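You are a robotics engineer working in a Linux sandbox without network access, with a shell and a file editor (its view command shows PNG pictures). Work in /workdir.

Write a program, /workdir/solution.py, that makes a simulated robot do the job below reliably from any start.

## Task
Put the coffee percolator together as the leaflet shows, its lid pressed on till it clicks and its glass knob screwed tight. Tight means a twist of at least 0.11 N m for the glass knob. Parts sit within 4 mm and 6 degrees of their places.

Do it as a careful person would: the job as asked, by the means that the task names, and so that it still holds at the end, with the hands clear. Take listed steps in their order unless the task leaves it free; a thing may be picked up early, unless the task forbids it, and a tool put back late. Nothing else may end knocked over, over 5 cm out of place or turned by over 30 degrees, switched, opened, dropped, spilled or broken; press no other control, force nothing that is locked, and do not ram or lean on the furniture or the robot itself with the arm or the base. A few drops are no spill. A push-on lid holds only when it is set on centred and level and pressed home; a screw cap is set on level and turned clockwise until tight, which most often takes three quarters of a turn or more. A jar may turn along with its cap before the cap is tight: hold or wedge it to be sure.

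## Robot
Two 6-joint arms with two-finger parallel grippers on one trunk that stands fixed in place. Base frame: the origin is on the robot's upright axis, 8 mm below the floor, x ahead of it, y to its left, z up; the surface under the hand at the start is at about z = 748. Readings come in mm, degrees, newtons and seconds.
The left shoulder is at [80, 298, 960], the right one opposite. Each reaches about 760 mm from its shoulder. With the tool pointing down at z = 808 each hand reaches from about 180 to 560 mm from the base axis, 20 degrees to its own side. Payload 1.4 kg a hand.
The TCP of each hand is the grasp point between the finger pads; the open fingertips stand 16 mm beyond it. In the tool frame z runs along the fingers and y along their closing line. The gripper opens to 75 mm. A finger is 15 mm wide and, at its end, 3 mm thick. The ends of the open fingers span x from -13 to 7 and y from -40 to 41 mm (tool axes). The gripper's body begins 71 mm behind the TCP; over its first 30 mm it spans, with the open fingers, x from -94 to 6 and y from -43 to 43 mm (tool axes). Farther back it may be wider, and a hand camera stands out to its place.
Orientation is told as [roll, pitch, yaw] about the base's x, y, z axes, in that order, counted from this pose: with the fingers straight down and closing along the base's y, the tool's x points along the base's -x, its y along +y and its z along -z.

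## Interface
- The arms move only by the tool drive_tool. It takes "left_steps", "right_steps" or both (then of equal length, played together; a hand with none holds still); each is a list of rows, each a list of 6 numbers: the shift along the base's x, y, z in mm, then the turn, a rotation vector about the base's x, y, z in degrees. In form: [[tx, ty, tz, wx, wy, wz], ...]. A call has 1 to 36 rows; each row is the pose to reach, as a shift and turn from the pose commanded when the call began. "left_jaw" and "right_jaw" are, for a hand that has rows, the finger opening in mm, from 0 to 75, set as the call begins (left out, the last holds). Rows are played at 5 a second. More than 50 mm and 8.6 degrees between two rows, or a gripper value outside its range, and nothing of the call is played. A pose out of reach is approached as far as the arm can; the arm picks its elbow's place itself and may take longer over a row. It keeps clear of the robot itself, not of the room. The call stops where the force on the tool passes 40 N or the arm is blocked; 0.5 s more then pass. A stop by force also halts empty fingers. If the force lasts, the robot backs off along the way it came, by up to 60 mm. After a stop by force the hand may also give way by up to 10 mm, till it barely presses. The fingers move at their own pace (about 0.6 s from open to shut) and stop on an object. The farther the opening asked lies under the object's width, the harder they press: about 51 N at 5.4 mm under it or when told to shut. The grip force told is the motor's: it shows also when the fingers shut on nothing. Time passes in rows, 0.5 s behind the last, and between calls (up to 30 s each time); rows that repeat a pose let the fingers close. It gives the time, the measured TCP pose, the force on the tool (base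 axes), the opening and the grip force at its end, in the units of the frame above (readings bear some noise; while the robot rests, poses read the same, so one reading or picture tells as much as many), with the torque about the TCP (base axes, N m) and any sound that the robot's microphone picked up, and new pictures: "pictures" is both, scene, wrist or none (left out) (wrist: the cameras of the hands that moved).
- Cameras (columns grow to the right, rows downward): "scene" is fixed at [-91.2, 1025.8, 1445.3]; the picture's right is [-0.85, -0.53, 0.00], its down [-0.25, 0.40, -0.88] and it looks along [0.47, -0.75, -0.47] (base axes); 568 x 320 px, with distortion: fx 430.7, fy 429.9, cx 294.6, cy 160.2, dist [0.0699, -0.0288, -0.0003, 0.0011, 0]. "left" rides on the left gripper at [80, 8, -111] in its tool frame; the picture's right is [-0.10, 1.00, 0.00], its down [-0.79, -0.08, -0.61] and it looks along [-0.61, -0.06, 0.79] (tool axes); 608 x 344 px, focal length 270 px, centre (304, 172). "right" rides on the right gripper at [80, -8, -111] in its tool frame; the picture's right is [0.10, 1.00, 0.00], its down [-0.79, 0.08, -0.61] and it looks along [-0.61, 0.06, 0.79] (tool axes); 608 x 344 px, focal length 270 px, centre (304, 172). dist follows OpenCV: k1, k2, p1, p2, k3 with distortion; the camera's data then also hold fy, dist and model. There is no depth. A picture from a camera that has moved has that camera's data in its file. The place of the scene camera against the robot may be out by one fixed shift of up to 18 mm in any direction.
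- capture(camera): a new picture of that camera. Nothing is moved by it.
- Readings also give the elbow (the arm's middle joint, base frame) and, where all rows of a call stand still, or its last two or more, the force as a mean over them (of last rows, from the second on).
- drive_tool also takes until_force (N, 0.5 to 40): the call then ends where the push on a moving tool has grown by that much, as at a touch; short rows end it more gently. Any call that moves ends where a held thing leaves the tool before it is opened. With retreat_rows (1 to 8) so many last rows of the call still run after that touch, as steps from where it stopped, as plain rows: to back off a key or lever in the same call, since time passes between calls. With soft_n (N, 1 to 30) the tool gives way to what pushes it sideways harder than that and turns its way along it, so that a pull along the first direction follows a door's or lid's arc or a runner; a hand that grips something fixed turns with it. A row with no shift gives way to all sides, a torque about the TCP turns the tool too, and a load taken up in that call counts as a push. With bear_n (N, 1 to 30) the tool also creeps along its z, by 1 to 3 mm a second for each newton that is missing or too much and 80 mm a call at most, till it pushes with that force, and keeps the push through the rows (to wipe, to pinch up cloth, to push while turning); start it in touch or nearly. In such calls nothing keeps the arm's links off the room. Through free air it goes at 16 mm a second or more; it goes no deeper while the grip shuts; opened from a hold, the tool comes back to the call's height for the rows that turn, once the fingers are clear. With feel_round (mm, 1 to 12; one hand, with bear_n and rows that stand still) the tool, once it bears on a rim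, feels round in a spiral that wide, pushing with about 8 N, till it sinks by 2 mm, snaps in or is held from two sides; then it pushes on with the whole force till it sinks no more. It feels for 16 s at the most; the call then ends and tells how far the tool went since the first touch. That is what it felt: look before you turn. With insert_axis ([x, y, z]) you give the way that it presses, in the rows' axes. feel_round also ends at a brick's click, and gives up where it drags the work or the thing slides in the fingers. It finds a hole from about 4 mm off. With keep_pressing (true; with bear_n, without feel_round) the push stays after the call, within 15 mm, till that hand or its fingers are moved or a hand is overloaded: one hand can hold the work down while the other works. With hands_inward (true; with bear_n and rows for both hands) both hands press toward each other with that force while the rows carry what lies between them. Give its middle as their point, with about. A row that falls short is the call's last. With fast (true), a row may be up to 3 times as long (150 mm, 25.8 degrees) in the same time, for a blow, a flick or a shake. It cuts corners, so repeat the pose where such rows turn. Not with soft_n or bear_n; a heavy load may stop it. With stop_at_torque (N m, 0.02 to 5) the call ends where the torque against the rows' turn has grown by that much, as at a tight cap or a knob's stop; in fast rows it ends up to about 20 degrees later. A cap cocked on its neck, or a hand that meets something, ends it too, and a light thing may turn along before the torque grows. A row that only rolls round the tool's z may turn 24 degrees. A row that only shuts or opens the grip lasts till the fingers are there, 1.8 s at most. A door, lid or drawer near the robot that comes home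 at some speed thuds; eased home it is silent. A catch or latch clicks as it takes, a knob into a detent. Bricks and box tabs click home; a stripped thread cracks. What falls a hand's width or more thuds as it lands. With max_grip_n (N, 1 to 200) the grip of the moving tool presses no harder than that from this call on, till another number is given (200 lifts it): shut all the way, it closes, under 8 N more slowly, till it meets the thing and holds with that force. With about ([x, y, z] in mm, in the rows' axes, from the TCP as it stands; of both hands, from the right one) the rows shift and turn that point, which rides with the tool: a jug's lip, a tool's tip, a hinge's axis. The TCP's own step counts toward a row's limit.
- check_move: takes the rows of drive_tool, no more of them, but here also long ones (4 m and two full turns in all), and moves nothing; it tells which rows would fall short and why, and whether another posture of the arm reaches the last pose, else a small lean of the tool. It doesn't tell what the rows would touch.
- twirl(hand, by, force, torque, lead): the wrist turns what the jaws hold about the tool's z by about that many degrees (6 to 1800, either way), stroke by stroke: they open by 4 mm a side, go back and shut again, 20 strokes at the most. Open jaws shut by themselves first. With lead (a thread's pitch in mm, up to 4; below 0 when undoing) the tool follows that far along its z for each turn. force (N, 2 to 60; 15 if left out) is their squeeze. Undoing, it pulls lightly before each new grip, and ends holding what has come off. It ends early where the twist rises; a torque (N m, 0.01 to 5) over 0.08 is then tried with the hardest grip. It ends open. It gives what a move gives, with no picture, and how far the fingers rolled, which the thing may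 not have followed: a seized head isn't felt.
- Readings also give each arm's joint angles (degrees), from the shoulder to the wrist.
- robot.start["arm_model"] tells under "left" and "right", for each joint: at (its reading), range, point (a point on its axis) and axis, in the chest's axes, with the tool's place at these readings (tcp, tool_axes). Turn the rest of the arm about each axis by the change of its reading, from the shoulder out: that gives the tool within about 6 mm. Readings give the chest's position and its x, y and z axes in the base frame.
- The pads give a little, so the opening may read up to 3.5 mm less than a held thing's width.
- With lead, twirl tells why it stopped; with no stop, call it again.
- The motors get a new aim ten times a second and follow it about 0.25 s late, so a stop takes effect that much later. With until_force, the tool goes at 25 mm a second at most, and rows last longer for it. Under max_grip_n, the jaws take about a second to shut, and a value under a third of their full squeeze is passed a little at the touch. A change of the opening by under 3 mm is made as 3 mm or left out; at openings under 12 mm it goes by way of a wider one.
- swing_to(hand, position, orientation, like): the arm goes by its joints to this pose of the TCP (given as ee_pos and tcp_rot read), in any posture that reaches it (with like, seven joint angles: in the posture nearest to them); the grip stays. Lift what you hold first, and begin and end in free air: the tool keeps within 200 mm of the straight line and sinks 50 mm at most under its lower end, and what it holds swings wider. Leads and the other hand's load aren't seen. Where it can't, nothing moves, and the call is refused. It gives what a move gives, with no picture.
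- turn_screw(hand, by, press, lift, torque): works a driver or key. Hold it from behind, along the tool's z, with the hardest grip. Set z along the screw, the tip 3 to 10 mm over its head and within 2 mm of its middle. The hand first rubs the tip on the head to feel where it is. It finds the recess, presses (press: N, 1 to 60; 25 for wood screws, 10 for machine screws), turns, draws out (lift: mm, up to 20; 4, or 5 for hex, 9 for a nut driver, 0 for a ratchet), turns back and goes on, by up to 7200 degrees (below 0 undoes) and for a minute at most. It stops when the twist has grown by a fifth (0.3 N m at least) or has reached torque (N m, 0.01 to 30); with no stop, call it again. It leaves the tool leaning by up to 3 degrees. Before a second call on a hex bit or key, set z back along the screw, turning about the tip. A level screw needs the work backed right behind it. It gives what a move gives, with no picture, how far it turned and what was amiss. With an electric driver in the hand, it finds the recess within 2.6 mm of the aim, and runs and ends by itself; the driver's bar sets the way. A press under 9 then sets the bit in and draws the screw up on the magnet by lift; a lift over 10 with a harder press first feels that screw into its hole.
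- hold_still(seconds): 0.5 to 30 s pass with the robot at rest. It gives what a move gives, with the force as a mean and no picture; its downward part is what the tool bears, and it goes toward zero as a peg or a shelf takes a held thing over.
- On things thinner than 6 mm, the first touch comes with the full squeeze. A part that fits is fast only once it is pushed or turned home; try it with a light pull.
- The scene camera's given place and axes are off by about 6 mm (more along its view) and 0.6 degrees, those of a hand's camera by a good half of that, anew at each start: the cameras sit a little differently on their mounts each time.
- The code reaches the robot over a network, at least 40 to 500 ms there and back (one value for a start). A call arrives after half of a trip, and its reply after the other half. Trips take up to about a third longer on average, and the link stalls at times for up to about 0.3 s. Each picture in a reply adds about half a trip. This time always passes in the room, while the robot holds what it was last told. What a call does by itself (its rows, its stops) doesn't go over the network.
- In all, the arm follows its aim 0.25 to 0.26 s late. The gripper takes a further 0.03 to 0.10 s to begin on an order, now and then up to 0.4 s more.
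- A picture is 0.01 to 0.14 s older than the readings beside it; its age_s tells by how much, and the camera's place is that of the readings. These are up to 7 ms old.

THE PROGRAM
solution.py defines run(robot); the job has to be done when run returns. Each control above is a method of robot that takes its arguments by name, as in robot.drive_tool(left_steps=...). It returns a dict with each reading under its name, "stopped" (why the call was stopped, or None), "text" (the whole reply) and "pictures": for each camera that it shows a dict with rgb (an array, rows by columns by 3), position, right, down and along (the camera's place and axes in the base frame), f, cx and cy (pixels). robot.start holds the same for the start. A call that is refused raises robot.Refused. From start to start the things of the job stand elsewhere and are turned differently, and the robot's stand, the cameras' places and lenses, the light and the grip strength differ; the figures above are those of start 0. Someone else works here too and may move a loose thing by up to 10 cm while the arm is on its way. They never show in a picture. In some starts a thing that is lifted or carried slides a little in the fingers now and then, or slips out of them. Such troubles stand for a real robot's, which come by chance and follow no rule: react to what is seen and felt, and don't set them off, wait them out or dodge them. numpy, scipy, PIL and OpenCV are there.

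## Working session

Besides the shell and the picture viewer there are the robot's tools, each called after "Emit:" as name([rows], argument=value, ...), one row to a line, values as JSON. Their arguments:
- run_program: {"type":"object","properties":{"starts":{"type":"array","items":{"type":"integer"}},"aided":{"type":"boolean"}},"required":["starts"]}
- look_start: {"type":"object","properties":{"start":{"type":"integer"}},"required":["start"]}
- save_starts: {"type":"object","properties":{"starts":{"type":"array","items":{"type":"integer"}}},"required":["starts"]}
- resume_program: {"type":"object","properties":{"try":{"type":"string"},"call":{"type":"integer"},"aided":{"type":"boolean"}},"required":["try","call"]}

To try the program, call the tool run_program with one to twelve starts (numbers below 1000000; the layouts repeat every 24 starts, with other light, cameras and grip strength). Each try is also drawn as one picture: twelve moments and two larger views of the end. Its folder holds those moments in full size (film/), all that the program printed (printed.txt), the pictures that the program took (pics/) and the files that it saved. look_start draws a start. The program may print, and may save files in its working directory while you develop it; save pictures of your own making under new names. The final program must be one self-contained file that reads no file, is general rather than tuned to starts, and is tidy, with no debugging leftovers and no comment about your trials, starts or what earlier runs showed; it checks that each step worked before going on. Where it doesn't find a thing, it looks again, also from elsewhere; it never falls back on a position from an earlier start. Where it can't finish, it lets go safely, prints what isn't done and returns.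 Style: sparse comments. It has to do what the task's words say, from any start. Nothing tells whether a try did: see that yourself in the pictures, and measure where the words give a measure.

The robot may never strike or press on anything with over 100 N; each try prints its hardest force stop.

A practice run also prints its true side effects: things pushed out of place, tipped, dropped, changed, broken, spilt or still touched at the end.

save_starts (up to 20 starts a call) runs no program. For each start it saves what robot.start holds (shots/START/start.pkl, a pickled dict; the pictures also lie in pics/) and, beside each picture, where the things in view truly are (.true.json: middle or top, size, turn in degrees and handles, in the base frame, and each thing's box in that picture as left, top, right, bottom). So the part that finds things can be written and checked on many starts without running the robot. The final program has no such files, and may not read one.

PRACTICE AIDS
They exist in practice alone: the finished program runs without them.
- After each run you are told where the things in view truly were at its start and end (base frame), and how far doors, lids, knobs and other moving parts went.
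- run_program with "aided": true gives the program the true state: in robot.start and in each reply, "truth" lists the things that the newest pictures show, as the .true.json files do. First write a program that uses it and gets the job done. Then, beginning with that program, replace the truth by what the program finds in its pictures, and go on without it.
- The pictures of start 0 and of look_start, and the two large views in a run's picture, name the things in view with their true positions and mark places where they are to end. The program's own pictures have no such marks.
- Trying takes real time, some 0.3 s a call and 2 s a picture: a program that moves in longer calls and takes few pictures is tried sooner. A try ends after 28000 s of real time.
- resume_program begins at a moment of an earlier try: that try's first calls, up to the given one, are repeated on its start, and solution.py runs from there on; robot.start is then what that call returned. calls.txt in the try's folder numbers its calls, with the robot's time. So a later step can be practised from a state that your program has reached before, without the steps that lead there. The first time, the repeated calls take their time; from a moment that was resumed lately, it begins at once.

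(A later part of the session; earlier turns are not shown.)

Emit:
run_program(starts=[540,541,542,543,544,545,546,547,548,549,550,551])

```text
start 540: the program ran to its end; ended at 816 s after 581 calls; force stops 0; side effects: none; picture: runs/080_start540/film.png
truly, at the start (base frame, mm): percolator pot middle [625.0, -55.0, 823.0], turned -94.0 degrees; pump stem middle [755.0, -117.0, 827.0], turned -143.0 degrees; stem spring middle [487.0, -89.0, 758.0], turned 154.0 degrees; coffee basket middle [674.0, 116.0, 768.0], turned 173.0 degrees; mesh filter middle [497.0, 199.0, 765.0], turned -141.0 degrees; spreader plate middle [679.0, -306.0, 755.0], turned 140.0 degrees; seal ring middle [488.0, 29.0, 752.0], turned 90.0 degrees; percolator lid middle [511.0, -331.0, 767.0], turned -99.0 degrees; glass knob middle [478.0, -155.0, 764.0], turned -71.0 degrees; rubber grommet middle [483.0, -568.0, 755.0], turned -96.0 degrees; rubber grommet middle [478.0, -620.0, 755.0], turned -96.0 degrees; burner thumb nut middle [472.0, -677.0, 754.0], turned -96.0 degrees; large burner cap middle [569.0, -566.0, 752.0], turned -96.0 degrees; large flame ring middle [555.0, -654.0, 753.0], turned -96.0 degrees
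truly, at the end (base frame, mm): percolator pot middle [562.0, -64.0, 823.0], turned -93.0 degrees; seal ring middle [563.0, -51.0, 914.0], turned 50.0 degrees; percolator lid middle [563.0, -51.0, 909.0], turned -79.0 degrees; glass knob middle [563.0, -51.0, 934.0], turned -129.0 degrees; rubber grommet middle [483.0, -568.0, 755.0], turned -96.0 degrees; rubber grommet middle [478.0, -620.0, 755.0], turned -96.0 degrees; large burner cap middle [569.0, -566.0, 752.0], turned -96.0 degrees
The percolator is assembled.

start 541: the program ran to its end; ended at 1778 s after 1492 calls; force stops 0; side effects: none; picture: runs/080_start541/film.png
truly, at the start (base frame, mm): percolator pot middle [598.0, 10.0, 824.0], turned -33.0 degrees; pump stem middle [630.0, 184.0, 827.0], turned 112.0 degrees; stem spring middle [331.0, 75.0, 759.0], turned 53.0 degrees; coffee basket middle [473.0, 221.0, 769.0], turned 94.0 degrees; mesh filter middle [325.0, 323.0, 765.0], turned 172.0 degrees; spreader plate middle [609.0, -161.0, 756.0], turned 15.0 degrees; seal ring middle [335.0, -37.0, 753.0], turned -144.0 degrees; percolator lid middle [435.0, -192.0, 768.0], turned -3.0 degrees; glass knob middle [440.0, 23.0, 764.0], turned -43.0 degrees; rubber grommet middle [387.0, -482.0, 755.0], turned -91.0 degrees; rubber grommet middle [385.0, -534.0, 755.0], turned -91.0 degrees; burner thumb nut middle [384.0, -591.0, 755.0], turned -91.0 degrees; large burner cap middle [472.0, -473.0, 753.0], turned -91.0 degrees; large flame ring middle [465.0, -562.0, 753.0], turned -91.0 degrees; cover thumb nut middle [385.0, 437.0, 755.0], turned -91.0 degrees; large burner head middle [462.0, -650.0, 760.0], turned -91.0 degrees
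truly, at the end (base frame, mm): percolator pot middle [351.0, 169.0, 824.0], turned -66.0 degrees; pump stem middle [346.0, 182.0, 831.0], turned 105.0 degrees; stem spring middle [297.0, 80.0, 759.0], turned 71.0 degrees; coffee basket middle [473.0, 221.0, 769.0], turned 94.0 degrees; mesh filter middle [325.0, 323.0, 765.0], turned 172.0 degrees; spreader plate middle [609.0, -161.0, 756.0], turned 15.0 degrees; seal ring middle [335.0, -37.0, 753.0], turned -144.0 degrees; percolator lid middle [435.0, -192.0, 768.0], turned -3.0 degrees; glass knob middle [440.0, 23.0, 764.0], turned -43.0 degrees; rubber grommet middle [387.0, -482.0, 755.0], turned -91.0 degrees; rubber grommet middle [385.0, -534.0, 755.0], turned -91.0 degrees; large burner cap middle [472.0, -473.0, 753.0], turned -91.0 degrees; burner thumb nut middle [384.0, -591.0, 755.0], turned -91.0 degrees; panel cover middle [559.0, 377.0, 780.0], turned -1.0 degrees; large flame ring middle [465.0, -562.0, 753.0], turned -91.0 degrees; drip bowl middle [597.0, -471.0, 755.0], turned -91.0 degrees
Setback: the spring does not go on
Setback: the spring does not go on
Setback: the spring does not go on
Setback: the spring does not go on
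Setback: the spring does not go on
Not fitted: spring, basket, filter, plate, lid, seal ring, knob

start 542: the program ran to its end; ended at 733 s after 463 calls; force stops 0; side effects: none; picture: runs/080_start542/film.png
truly, at the start (base frame, mm): percolator pot middle [605.0, -107.0, 817.0], turned -146.0 degrees; pump stem middle [582.0, 181.0, 821.0], turned -129.0 degrees; stem spring middle [400.0, -10.0, 752.0], turned 154.0 degrees; coffee basket middle [500.0, 53.0, 762.0], turned -86.0 degrees; mesh filter middle [381.0, 198.0, 759.0], turned -97.0 degrees; spreader plate middle [623.0, -288.0, 749.0], turned -167.0 degrees; seal ring middle [374.0, -103.0, 746.0], turned 87.0 degrees; percolator lid middle [391.0, -237.0, 761.0], turned 60.0 degrees; glass knob middle [358.0, 97.0, 758.0], turned 173.0 degrees; cover thumb nut middle [385.0, 434.0, 748.0], turned -88.0 degrees; cover thumb nut middle [388.0, 359.0, 748.0], turned -88.0 degrees; spares holder middle [382.0, 634.0, 751.0], turned -88.0 degrees; fuse panel middle [551.0, 530.0, 793.0], turned -88.0 degrees; panel cover middle [564.0, 310.0, 774.0], turned 2.0 degrees
truly, at the end (base frame, mm): percolator pot middle [485.0, -111.0, 817.0], turned -141.0 degrees; seal ring middle [494.0, -104.0, 908.0], turned 51.0 degrees; percolator lid middle [495.0, -103.0, 903.0], turned 78.0 degrees; glass knob middle [495.0, -103.0, 928.0], turned 133.0 degrees; panel cover middle [564.0, 310.0, 774.0], turned 2.0 degrees; rubber grommet middle [446.0, -558.0, 749.0], turned -88.0 degrees; spares holder middle [382.0, 634.0, 751.0], turned -88.0 degrees; rubber grommet middle [448.0, -610.0, 749.0], turned -88.0 degrees; large burner cap middle [531.0, -544.0, 746.0],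 turned -88.0 degrees; burner thumb nut middle [450.0, -667.0, 748.0], turned -88.0 degrees
The percolator is assembled.

start 543: the program ran to its end; ended at 839 s after 570 calls; force stops 0; side effects: none; picture: runs/080_start543/film.png
truly, at the start (base frame, mm): percolator pot middle [555.0, -18.0, 818.0], turned -138.0 degrees; pump stem middle [606.0, 227.0, 822.0], turned -50.0 degrees; stem spring middle [299.0, 60.0, 753.0], turned 116.0 degrees; coffee basket middle [489.0, 154.0, 763.0], turned 110.0 degrees; mesh filter middle [338.0, 233.0, 760.0], turned -57.0 degrees; spreader plate middle [608.0, -197.0, 750.0], turned 171.0 degrees; seal ring middle [389.0, 12.0, 747.0], turned 178.0 degrees; percolator lid middle [431.0, -219.0, 762.0], turned 80.0 degrees; glass knob middle [350.0, -111.0, 759.0], turned -86.0 degrees; cover thumb nut middle [328.0, 424.0, 749.0], turned -86.0 degrees; panel cover middle [506.0, 381.0, 775.0], turned 4.0 degrees
truly, at the end (base frame, mm): percolator pot middle [480.0, -45.0, 818.0], turned -115.0 degrees; seal ring middle [485.0, -34.0, 909.0], turned 155.0 degrees; percolator lid middle [486.0, -34.0, 904.0], turned 95.0 degrees; glass knob middle [486.0, -34.0, 929.0], turned -97.0 degrees; rubber grommet middle [416.0, -491.0, 750.0], turned -86.0 degrees; panel cover middle [506.0, 381.0, 775.0], turned 4.0 degrees; rubber grommet middle [419.0, -543.0, 750.0], turned -86.0 degrees; large burner cap middle [500.0, -474.0, 747.0], turned -86.0 degrees; burner thumb nut middle [423.0, -600.0, 749.0], turned -86.0 degrees; large flame ring middle [501.0, -563.0, 748.0], turned -86.0 degrees; fuse panel middle [486.0, 600.0, 794.0], turned -86.0 degrees; drip bowl middle [624.0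, -461.0, 749.0], turned -86.0 degrees
Setback: the spring is not where it was
The percolator is assembled.

start 544: the program ran to its end; ended at 674 s after 453 calls; force stops 0; side effects: none; picture: runs/080_start544/film.png
truly, at the start (base frame, mm): percolator pot middle [624.0, 51.0, 808.0], turned 176.0 degrees; pump stem middle [618.0, 275.0, 812.0], turned -109.0 degrees; stem spring middle [389.0, 126.0, 743.0], turned 143.0 degrees; coffee basket middle [502.0, 200.0, 753.0], turned -180.0 degrees; mesh filter middle [373.0, 220.0, 750.0], turned -37.0 degrees; spreader plate middle [734.0, -159.0, 740.0], turned 110.0 degrees; seal ring middle [417.0, -110.0, 737.0], turned -29.0 degrees; percolator lid middle [544.0, -117.0, 752.0], turned -84.0 degrees; glass knob middle [438.0, 66.0, 749.0], turned -18.0 degrees; rubber grommet middle [502.0, -453.0, 740.0], turned -84.0 degrees; cover thumb nut middle [383.0, 458.0, 739.0], turned -84.0 degrees; rubber grommet middle [507.0, -505.0, 740.0], turned -84.0 degrees; panel cover middle [563.0, 421.0, 765.0], turned 6.0 degrees; cover thumb nut middle [375.0, 533.0, 739.0], turned -84.0 degrees; large burner cap middle [585.0, -434.0, 737.0], turned -84.0 degrees; large flame ring middle [590.0, -523.0, 738.0], turned -84.0 degrees
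truly, at the end (base frame, mm): percolator pot middle [515.0, 19.0, 808.0], turned -168.0 degrees; seal ring middle [527.0, 22.0, 899.0], turned -39.0 degrees; percolator lid middle [527.0, 22.0, 894.0], turned -86.0 degrees; glass knob middle [527.0, 22.0, 919.0], turned -35.0 degrees; cover thumb nut middle [383.0, 458.0, 739.0], turned -84.0 degrees; cover thumb nut middle [375.0, 533.0, 739.0], turned -84.0 degrees; rubber grommet middle [502.0, -453.0, 740.0], turned -84.0 degrees; panel cover middle [563.0, 421.0, 765.0], turned 6.0 degrees; rubber grommet middle [507.0, -505.0, 740.0], turned -84.0 degrees; burner thumb nut middle [513.0, -562.0, 739.0], turned -84.0 degrees; large burner cap middle [585.0, -434.0, 737.0], turned -84.0 degrees; large flame ring middle [590.0, -523.0, 738.0], turned -84.0 degrees
The percolator is assembled.

start 545: the program ran to its end; ended at 755 s after 439 calls; force stops 0; side effects: none; picture: runs/080_start545/film.png
truly, at the start (base frame, mm): percolator pot middle [521.0, -120.0, 811.0], turned -5.0 degrees; pump stem middle [691.0, -115.0, 814.0], turned 159.0 degrees; stem spring middle [501.0, -275.0, 746.0], turned -12.0 degrees; coffee basket middle [664.0, 63.0, 756.0], turned -52.0 degrees; mesh filter middle [464.0, 145.0, 752.0], turned 157.0 degrees; spreader plate middle [680.0, -276.0, 743.0], turned 174.0 degrees; seal ring middle [364.0, -104.0, 740.0], turned 95.0 degrees; percolator lid middle [398.0, -269.0, 755.0], turned 1.0 degrees; glass knob middle [542.0, -222.0, 751.0], turned 117.0 degrees; cover thumb nut middle [446.0, 358.0, 742.0], turned -95.0 degrees; rubber grommet middle [396.0, -559.0, 742.0], turned -95.0 degrees; large burner cap middle [481.0, -555.0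, 740.0], turned -95.0 degrees
truly, at the end (base frame, mm): percolator pot middle [417.0, 18.0, 811.0], turned 9.0 degrees; seal ring middle [405.0, 16.0, 902.0], turned 101.0 degrees; percolator lid middle [405.0, 16.0, 897.0], turned 22.0 degrees; glass knob middle [405.0, 16.0, 921.0], turned 129.0 degrees; rubber grommet middle [396.0, -559.0, 742.0], turned -95.0 degrees; rubber grommet middle [391.0, -611.0, 742.0], turned -95.0 degrees; large burner cap middle [481.0, -555.0, 740.0], turned -95.0 degrees; panel cover middle [616.0, 289.0, 767.0], turned -5.0 degrees; burner thumb nut middle [387.0, -668.0, 742.0], turned -95.0 degrees; large flame ring middle [469.0, -643.0, 740.0], turned -95.0 degrees
The percolator is assembled.

start 546: the program ran to its end; ended at 1371 s after 1085 calls; force stops 0; side effects: none; picture: runs/080_start546/film.png
truly, at the start (base frame, mm): percolator pot middle [502.0, 38.0, 824.0], turned -73.0 degrees; pump stem middle [697.0, -53.0, 827.0], turned -131.0 degrees; stem spring middle [535.0, 184.0, 759.0], turned 170.0 degrees; coffee basket middle [746.0, 127.0, 769.0], turned -134.0 degrees; mesh filter middle [627.0, 192.0, 765.0], turned -126.0 degrees; spreader plate middle [583.0, -243.0, 756.0], turned 110.0 degrees; seal ring middle [669.0, -156.0, 753.0], turned -64.0 degrees; percolator lid middle [433.0, -165.0, 768.0], turned -121.0 degrees; glass knob middle [384.0, -60.0, 764.0], turned -125.0 degrees; pan support middle [310.0, -588.0, 781.0], turned -129.0 degrees; large flame ring middle [243.0, -463.0, 753.0], turned -129.0 degrees; large burner cap middle [302.0, -397.0, 753.0], turned -129.0 degrees; rubber grommet middle [196.0, -393.0, 755.0], turned -129.0 degrees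; large burner head middle [188.0, -532.0, 760.0], turned -129.0 degrees; rubber grommet middle [229.0, -352.0, 755.0], turned -129.0 degrees; burner thumb nut middle [161.0, -438.0, 755.0], turned -129.0 degrees
truly, at the end (base frame, mm): percolator pot middle [467.0, 3.0, 824.0], turned -95.0 degrees; seal ring middle [468.0, 15.0, 915.0], turned -56.0 degrees; percolator lid middle [468.0, 15.0, 910.0], turned -117.0 degrees; glass knob middle [468.0, 15.0, 934.0], turned -146.0 degrees; rubber grommet middle [229.0, -352.0, 755.0], turned -129.0 degrees; large burner cap middle [302.0, -397.0, 753.0], turned -129.0 degrees; rubber grommet middle [196.0, -393.0, 755.0], turned -129.0 degrees; large flame ring middle [243.0, -463.0, 753.0], turned -129.0 degrees; burner thumb nut middle [161.0, -438.0, 755.0], turned -129.0 degrees; drip bowl middle [403.0, -471.0, 755.0], turned -129.0 degrees; pan support middle [310.0, -588.0, 781.0], turned -129.0 degrees; large burner head middle [188.0, -532.0, 760.0], turned -129.0 degrees
Setback: the pot is not where it was
Setback: the spring does not go on
Setback: the seal ring does not go on
The percolator is assembled.

start 547: the program ran to its end; ended at 987 s after 530 calls; force stops 0; side effects: perk knob on the floor; picture: runs/080_start547/film.png
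truly, at the start (base frame, mm): percolator pot middle [587.0, -112.0, 821.0], turned 180.0 degrees; pump stem middle [677.0, 120.0, 824.0], turned 8.0 degrees; stem spring middle [420.0, -110.0, 756.0], turned 2.0 degrees; coffee basket middle [560.0, 24.0, 766.0], turned -91.0 degrees; mesh filter middle [418.0, 164.0, 762.0], turned -100.0 degrees; spreader plate middle [656.0, -300.0, 753.0], turned 130.0 degrees; seal ring middle [355.0, -274.0, 750.0], turned 36.0 degrees; percolator lid middle [467.0, -273.0, 765.0], turned 163.0 degrees; glass knob middle [417.0, -38.0, 761.0], turned 105.0 degrees; rubber grommet middle [375.0, -562.0, 752.0], turned -96.0 degrees; cover thumb nut middle [448.0, 354.0, 752.0], turned -96.0 degrees; large burner cap middle [461.0, -560.0, 750.0], turned -96.0 degrees
truly, at the end (base frame, mm): percolator pot middle [589.0, -128.0, 821.0], turned -138.0 degrees; seal ring middle [598.0, -120.0, 912.0], turned 98.0 degrees; percolator lid middle [598.0, -119.0, 907.0], turned 179.0 degrees; cover thumb nut middle [448.0, 354.0, 752.0], turned -96.0 degrees; cover thumb nut middle [456.0, 429.0, 752.0], turned -96.0 degrees; rubber grommet middle [375.0, -562.0, 752.0], turned -96.0 degrees; rubber grommet middle [369.0, -614.0, 752.0], turned -96.0 degrees; large burner cap middle [461.0, -560.0, 750.0], turned -96.0 degrees; panel cover middle [617.0, 281.0, 777.0], turned -6.0 degrees; burner thumb nut middle [363.0, -670.0, 752.0], turned -96.0 degrees; large flame ring middle [446.0, -648.0, 750.0], turned -96.0 degrees; spares holder middle [483.0, 627.0, 755.0], turned -96.0 degrees
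Setback: the pot is not where it was
Setback: stopped in row 7 (right hand): the held thing left the tool; the commanded pose is now the measured one
Setback: the knob is not to be seen in its place
Setback: the knob is not where it was
Setback: the fallen knob is out of reach
Setback: the knob is not where it was
Not fitted: knob

start 548: the program ran to its end; ended at 696 s after 468 calls; force stops 0; side effects: none; picture: runs/080_start548/film.png
truly, at the start (base frame, mm): percolator pot middle [691.0, -93.0, 811.0], turned -14.0 degrees; pump stem middle [715.0, 56.0, 815.0], turned 97.0 degrees; stem spring middle [501.0, -142.0, 746.0], turned 174.0 degrees; coffee basket middle [558.0, 67.0, 756.0], turned 137.0 degrees; mesh filter middle [435.0, 67.0, 753.0], turned -2.0 degrees; spreader plate middle [694.0, -269.0, 743.0], turned 15.0 degrees; seal ring middle [402.0, -152.0, 740.0], turned -66.0 degrees; percolator lid middle [492.0, -340.0, 755.0], turned -135.0 degrees; glass knob middle [561.0, -215.0, 752.0], turned 161.0 degrees; cover thumb nut middle [474.0, 339.0, 742.0], turned -91.0 degrees
truly, at the end (base frame, mm): percolator pot middle [522.0, -53.0, 811.0], turned -30.0 degrees; seal ring middle [512.0, -47.0, 902.0], turned -83.0 degrees; percolator lid middle [511.0, -47.0, 897.0], turned -117.0 degrees; glass knob middle [511.0, -47.0, 922.0], turned 161.0 degrees; cover thumb nut middle [474.0, 339.0, 742.0], turned -91.0 degrees; cover thumb nut middle [476.0, 414.0, 742.0], turned -91.0 degrees; rubber grommet middle [481.0, -580.0, 743.0], turned -91.0 degrees; spares holder middle [485.0, 614.0, 745.0], turned -91.0 degrees; rubber grommet middle [480.0, -632.0, 743.0], turned -91.0 degrees; panel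 cover middle [648.0, 281.0, 768.0], turned -1.0 degrees; large burner cap middle [566.0, -570.0, 740.0], turned -91.0 degrees
The percolator is assembled.

start 549: the program ran to its end; ended at 657 s after 422 calls; force stops 0; side effects: none; picture: runs/080_start549/film.png
truly, at the start (base frame, mm): percolator pot middle [430.0, -136.0, 807.0], turned -89.0 degrees; pump stem middle [551.0, 56.0, 810.0], turned -46.0 degrees; stem spring middle [588.0, -86.0, 742.0], turned 110.0 degrees; coffee basket middle [434.0, 93.0, 752.0], turned 77.0 degrees; mesh filter middle [275.0, 85.0, 748.0], turned 164.0 degrees; spreader plate middle [477.0, -326.0, 739.0], turned 2.0 degrees; seal ring middle [593.0, -215.0, 736.0], turned -27.0 degrees; percolator lid middle [315.0, -349.0, 751.0], turned 165.0 degrees; glass knob middle [287.0, -197.0, 747.0], turned -79.0 degrees; cover thumb nut middle [328.0, 286.0, 738.0], turned -93.0 degrees; panel cover middle [500.0, 223.0, 763.0], turned -3.0 degrees; cover thumb nut middle [332.0, 361.0, 738.0], turned -93.0 degrees
truly, at the end (base frame, mm): percolator pot middle [423.0, -135.0, 807.0], turned -98.0 degrees; seal ring middle [425.0, -122.0, 898.0], turned -43.0 degrees; percolator lid middle [424.0, -122.0, 893.0], turned -137.0 degrees; glass knob middle [424.0, -122.0, 917.0], turned -131.0 degrees; panel cover middle [500.0, 223.0, 763.0], turned -3.0 degrees; fuse panel middle [505.0, 443.0, 783.0], turned -93.0 degrees; rubber grommet middle [311.0, -632.0, 738.0], turned -93.0 degrees; large burner cap middle [397.0, -625.0, 736.0], turned -93.0 degrees; rubber grommet middle [309.0, -684.0, 738.0], turned -93.0 degrees
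The percolator is assembled.

start 550: the program ran to its end; ended at 789 s after 485 calls; force stops 0; side effects: none; picture: runs/080_start550/film.png
truly, at the start (base frame, mm): percolator pot middle [539.0, 24.0, 818.0], turned -99.0 degrees; pump stem middle [627.0, 335.0, 822.0], turned -96.0 degrees; stem spring middle [452.0, 193.0, 753.0], turned -17.0 degrees; coffee basket middle [491.0, 292.0, 764.0], turned -120.0 degrees; mesh filter middle [353.0, 323.0, 760.0], turned -152.0 degrees; spreader plate middle [544.0, -147.0, 750.0], turned 87.0 degrees; seal ring middle [538.0, 186.0, 747.0], turned 177.0 degrees; percolator lid middle [364.0, -94.0, 762.0], turned 9.0 degrees; glass knob middle [390.0, 68.0, 759.0], turned 27.0 degrees; cover thumb nut middle [362.0, 492.0, 749.0], turned -86.0 degrees; panel cover middle [540.0, 451.0, 775.0], turned 4.0 degrees; cover thumb nut middle [356.0, 567.0, 749.0], turned -86.0 degrees
truly, at the end (base frame, mm): percolator pot middle [488.0, 0.0, 818.0], turned -81.0 degrees; seal ring middle [486.0, 12.0, 910.0], turned 156.0 degrees; percolator lid middle [486.0, 13.0, 905.0], turned 11.0 degrees; glass knob middle [486.0, 13.0, 929.0], turned 5.0 degrees; rubber grommet middle [457.0, -422.0, 750.0], turned -86.0 degrees; rubber grommet middle [461.0, -473.0, 750.0], turned -86.0 degrees; panel cover middle [540.0, 451.0, 775.0], turned 4.0 degrees; burner thumb nut middle [465.0, -530.0, 749.0], turned -86.0 degrees; large burner cap middle [541.0, -404.0, 747.0], turned -86.0 degrees; large flame ring middle [543.0, -493.0, 748.0], turned -86.0 degrees; large burner head middle [550.0, -581.0, 754.0], turned -86.0 degrees
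Setback: stopped in row 4 (left hand): the held thing left the tool; the commanded pose is now the measured one
Setback: the basket is not where it was
The percolator is assembled.

start 551: the program ran to its end; ended at 731 s after 442 calls; force stops 0; side effects: none; picture: runs/080_start551/film.png
truly, at the start (base frame, mm): percolator pot middle [517.0, -96.0, 808.0], turned 170.0 degrees; pump stem middle [649.0, 38.0, 812.0], turned 11.0 degrees; stem spring middle [672.0, -246.0, 743.0], turned -12.0 degrees; coffee basket middle [529.0, 78.0, 753.0], turned 67.0 degrees; mesh filter middle [386.0, 163.0, 750.0], turned 26.0 degrees; spreader plate middle [554.0, -238.0, 740.0], turned 14.0 degrees; seal ring middle [379.0, 7.0, 737.0], turned 45.0 degrees; percolator lid middle [377.0, -277.0, 752.0], turned 67.0 degrees; glass knob middle [369.0, -121.0, 749.0], turned -32.0 degrees; cover thumb nut middle [463.0, 411.0, 739.0], turned -96.0 degrees; cover thumb nut middle [456.0, 337.0, 739.0], turned -96.0 degrees; spares holder middle [489.0, 610.0, 742.0], turned -96.0 degrees; fuse panel middle [642.0, 483.0, 784.0], turned -96.0 degrees; panel cover middle [624.0, 264.0, 765.0], turned -6.0 degrees
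truly, at the end (base frame, mm): percolator pot middle [492.0, -54.0, 808.0], turned 175.0 degrees; seal ring middle [506.0, -56.0, 899.0], turned 27.0 degrees; percolator lid middle [505.0, -55.0, 894.0], turned 88.0 degrees; glass knob middle [505.0, -55.0, 919.0], turned -71.0 degrees; rubber grommet middle [387.0, -580.0, 740.0], turned -96.0 degrees; rubber grommet middle [381.0, -631.0, 740.0], turned -96.0 degrees; large burner cap middle [472.0, -577.0, 737.0], turned -96.0 degrees; panel cover middle [624.0, 264.0, 765.0], turned -6.0 degrees; burner thumb nut middle [376.0, -688.0, 739.0], turned -96.0 degrees; large flame ring middle [458.0, -665.0, 738.0], turned -96.0 degrees
The percolator is assembled.
```

View /workdir/runs/080_start541/film.png

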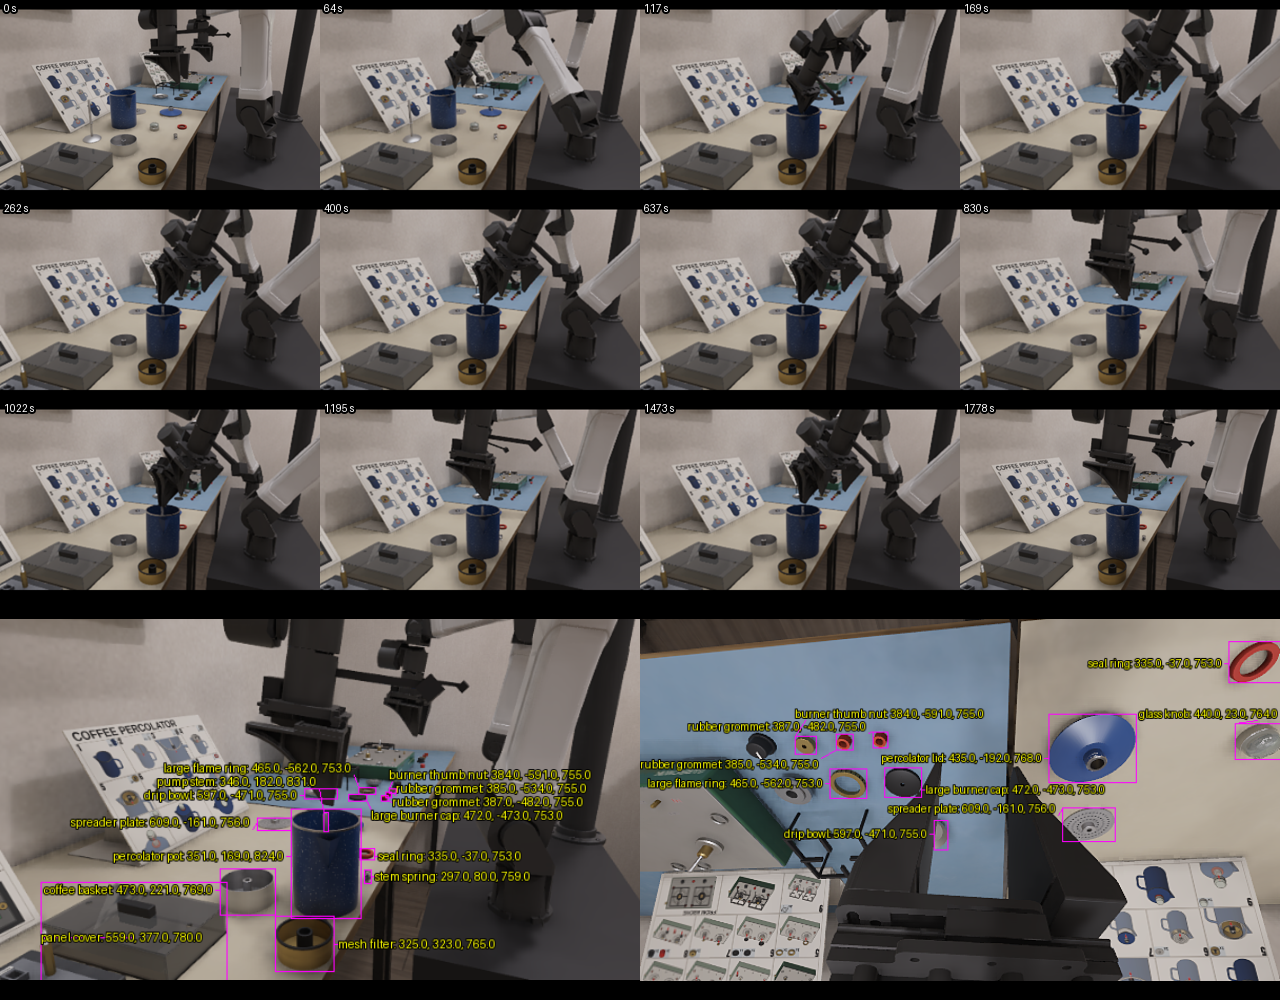

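```bash
cd /workdir && ls runs/080_start541 && ls runs/080_start541/pics | grep png | wc -l && head -c 1500 runs/080_start541/calls.txt; cat dev/pm.py; cat dev/fk.py
```

```text
calls.txt
film
film.png
pics
printed.txt
solution.py
632
1 0.8 s swing_to
2 2.9 s drive_tool
3 3.9 s swing_to
4 6.3 s drive_tool
5 8.2 s drive_tool
6 8.4 s capture
7 11.3 s drive_tool
8 11.5 s capture
9 13.9 s drive_tool
10 14.1 s capture
11 16.9 s drive_tool
12 17.1 s capture
13 19.9 s drive_tool
14 20.1 s capture
15 23.3 s drive_tool
16 23.5 s capture
17 25.8 s drive_tool
18 26.0 s capture
19 28.8 s drive_tool
20 29.0 s capture
21 31.4 s drive_tool
22 31.6 s capture
23 34.4 s drive_tool
24 34.6 s capture
25 37.5 s drive_tool
26 37.6 s capture
27 40.9 s drive_tool
28 41.1 s capture
29 63.9 s drive_tool
30 64.1 s capture
31 66.8 s drive_tool
32 67.9 s drive_tool
33 69.0 s drive_tool
34 69.2 s capture
35 70.5 s drive_tool
36 70.7 s capture
37 72.5 s drive_tool
38 74.5 s drive_tool
39 82.0 s drive_tool
40 83.9 s drive_tool
41 85.8 s drive_tool
42 86.7 s drive_tool
43 88.2 s drive_tool
44 90.5 s drive_tool
45 90.7 s capture
46 94.9 s drive_tool
47 95.1 s capture
48 98.0 s drive_tool
49 99.1 s drive_tool
50 99.3 s capture
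51 101.8 s drive_tool
52 103.7 s drive_tool
53 107.8 s drive_tool
54 111.8 s drive_tool
55 112.0 s capture
56 112.3 s capture
57 117.0 s drive_tool
58 117.2 s capture
59 117.5 s capture
60 118.8 s drive_tool
61 120.0 s drive_tool
62 121.0 s drive_tool
63 123.0 s drive_tool
64 123.9 s drive_tool
65 125.4 s drive_tool
66 127.7 s drive_tool
67 130.2 s drive_tool
68 132.2 s drive_tool
69 133.7 s drive_tool
70 133.9 s capture
71 134.2 s capture
72 138.4 s drive_tool
73 138.6 s capture
74 141.3 s drive_tool
75 142.4 s driveimport glob,sys,cv2,numpy as np
d='runs/'+sys.argv[1];mode=sys.argv[2];tiles=[]
for n in sys.argv[3:]:
    f=[f for f in glob.glob(d+'/pics/*.png') if int(f.split('/')[-1].split('_')[0])==int(n)]
    if not f: print('no',n);continue
    im=cv2.imread(f[0])[::-1,::-1];h,w=im.shape[:2]
    if mode=='c': im=cv2.resize(im[h//2-90:h//2+70,w//2-100:w//2+100],None,fx=1.6,fy=1.6,interpolation=cv2.INTER_CUBIC)
    im=im.copy();cv2.putText(im,f[0].split('/')[-1][:-4],(4,16),0,.6,(0,255,255),1);tiles.append(im)
k=4 if mode=='c' else 2
while len(tiles)%k: tiles.append(0*tiles[0])
cv2.imwrite('pics/m.png',np.vstack([np.hstack(tiles[i:i+k]) for i in range(0,len(tiles),k)]))
# offline: re-find the fallen knob of 066_start528 from its saved pictures
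from dev.lib import *
import dev.lib as LL, json
from PIL import Image
job=replay('067_start528',310,464.5);sc=job.scene
A={a.name:a for a in job.arms}
def reading(arm,X):
    return {arm.name+'_ee_pos':X[:3,3],arm.name+'_tcp_rot':Rotation.from_matrix((X@inv(DOWNWARD))[:3,:3]).as_euler('xyz',degrees=True)}
def view(n,opening):
    f=glob.glob('runs/066_start528/pics/%03d_*.json'%n)[0];h='left' if 'left' in f else 'right'
    j=json.load(open(f));j['rgb']=np.array(Image.open(f[:-5]+'.png').convert('RGB'))
    a=A[h];o=job.other(a)
    r={'pictures':{h:j},h+'_opening':opening,o.name+'_opening':40,**reading(o,homes(o)[0])}
    return View(r,a,o)
S=[(373,376,378,380,382,384,386,388,390,392,394,397),(425,427,429,431,433,436,438,440,442,444,446,448),(454,456,458,460,462,464,466,468,470,472,475,477),(486,489,491,493,495,497,499,501,503,505,507,509),(519,521,523,525,527,529,531,533,535,537,540,542)]
def survey_views(k): return [view(n,o) for n,o in zip(S[k],(75,0,0,0,0,40)*2)]
if __name__=='__main__':
  print({s.name:t.foot for s,t in sc.things.items()},sc.table)
  for k in range(5):
    V=survey_views(k);print('== survey',k)
    sc.things={}
    f=sc.find(V,POT);f=sc.find(V,KNOB);m=quality(f,sc.things.get(KNOB))
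    sc.find_fallen(V,KNOB,max(m,.47))
    print(KNOB in sc.things and (sc.things[KNOB].middle,tilt(sc.things[KNOB].X)), sc.room_at(np.array([446,-56,0])))
    sc.map_table(V)
```

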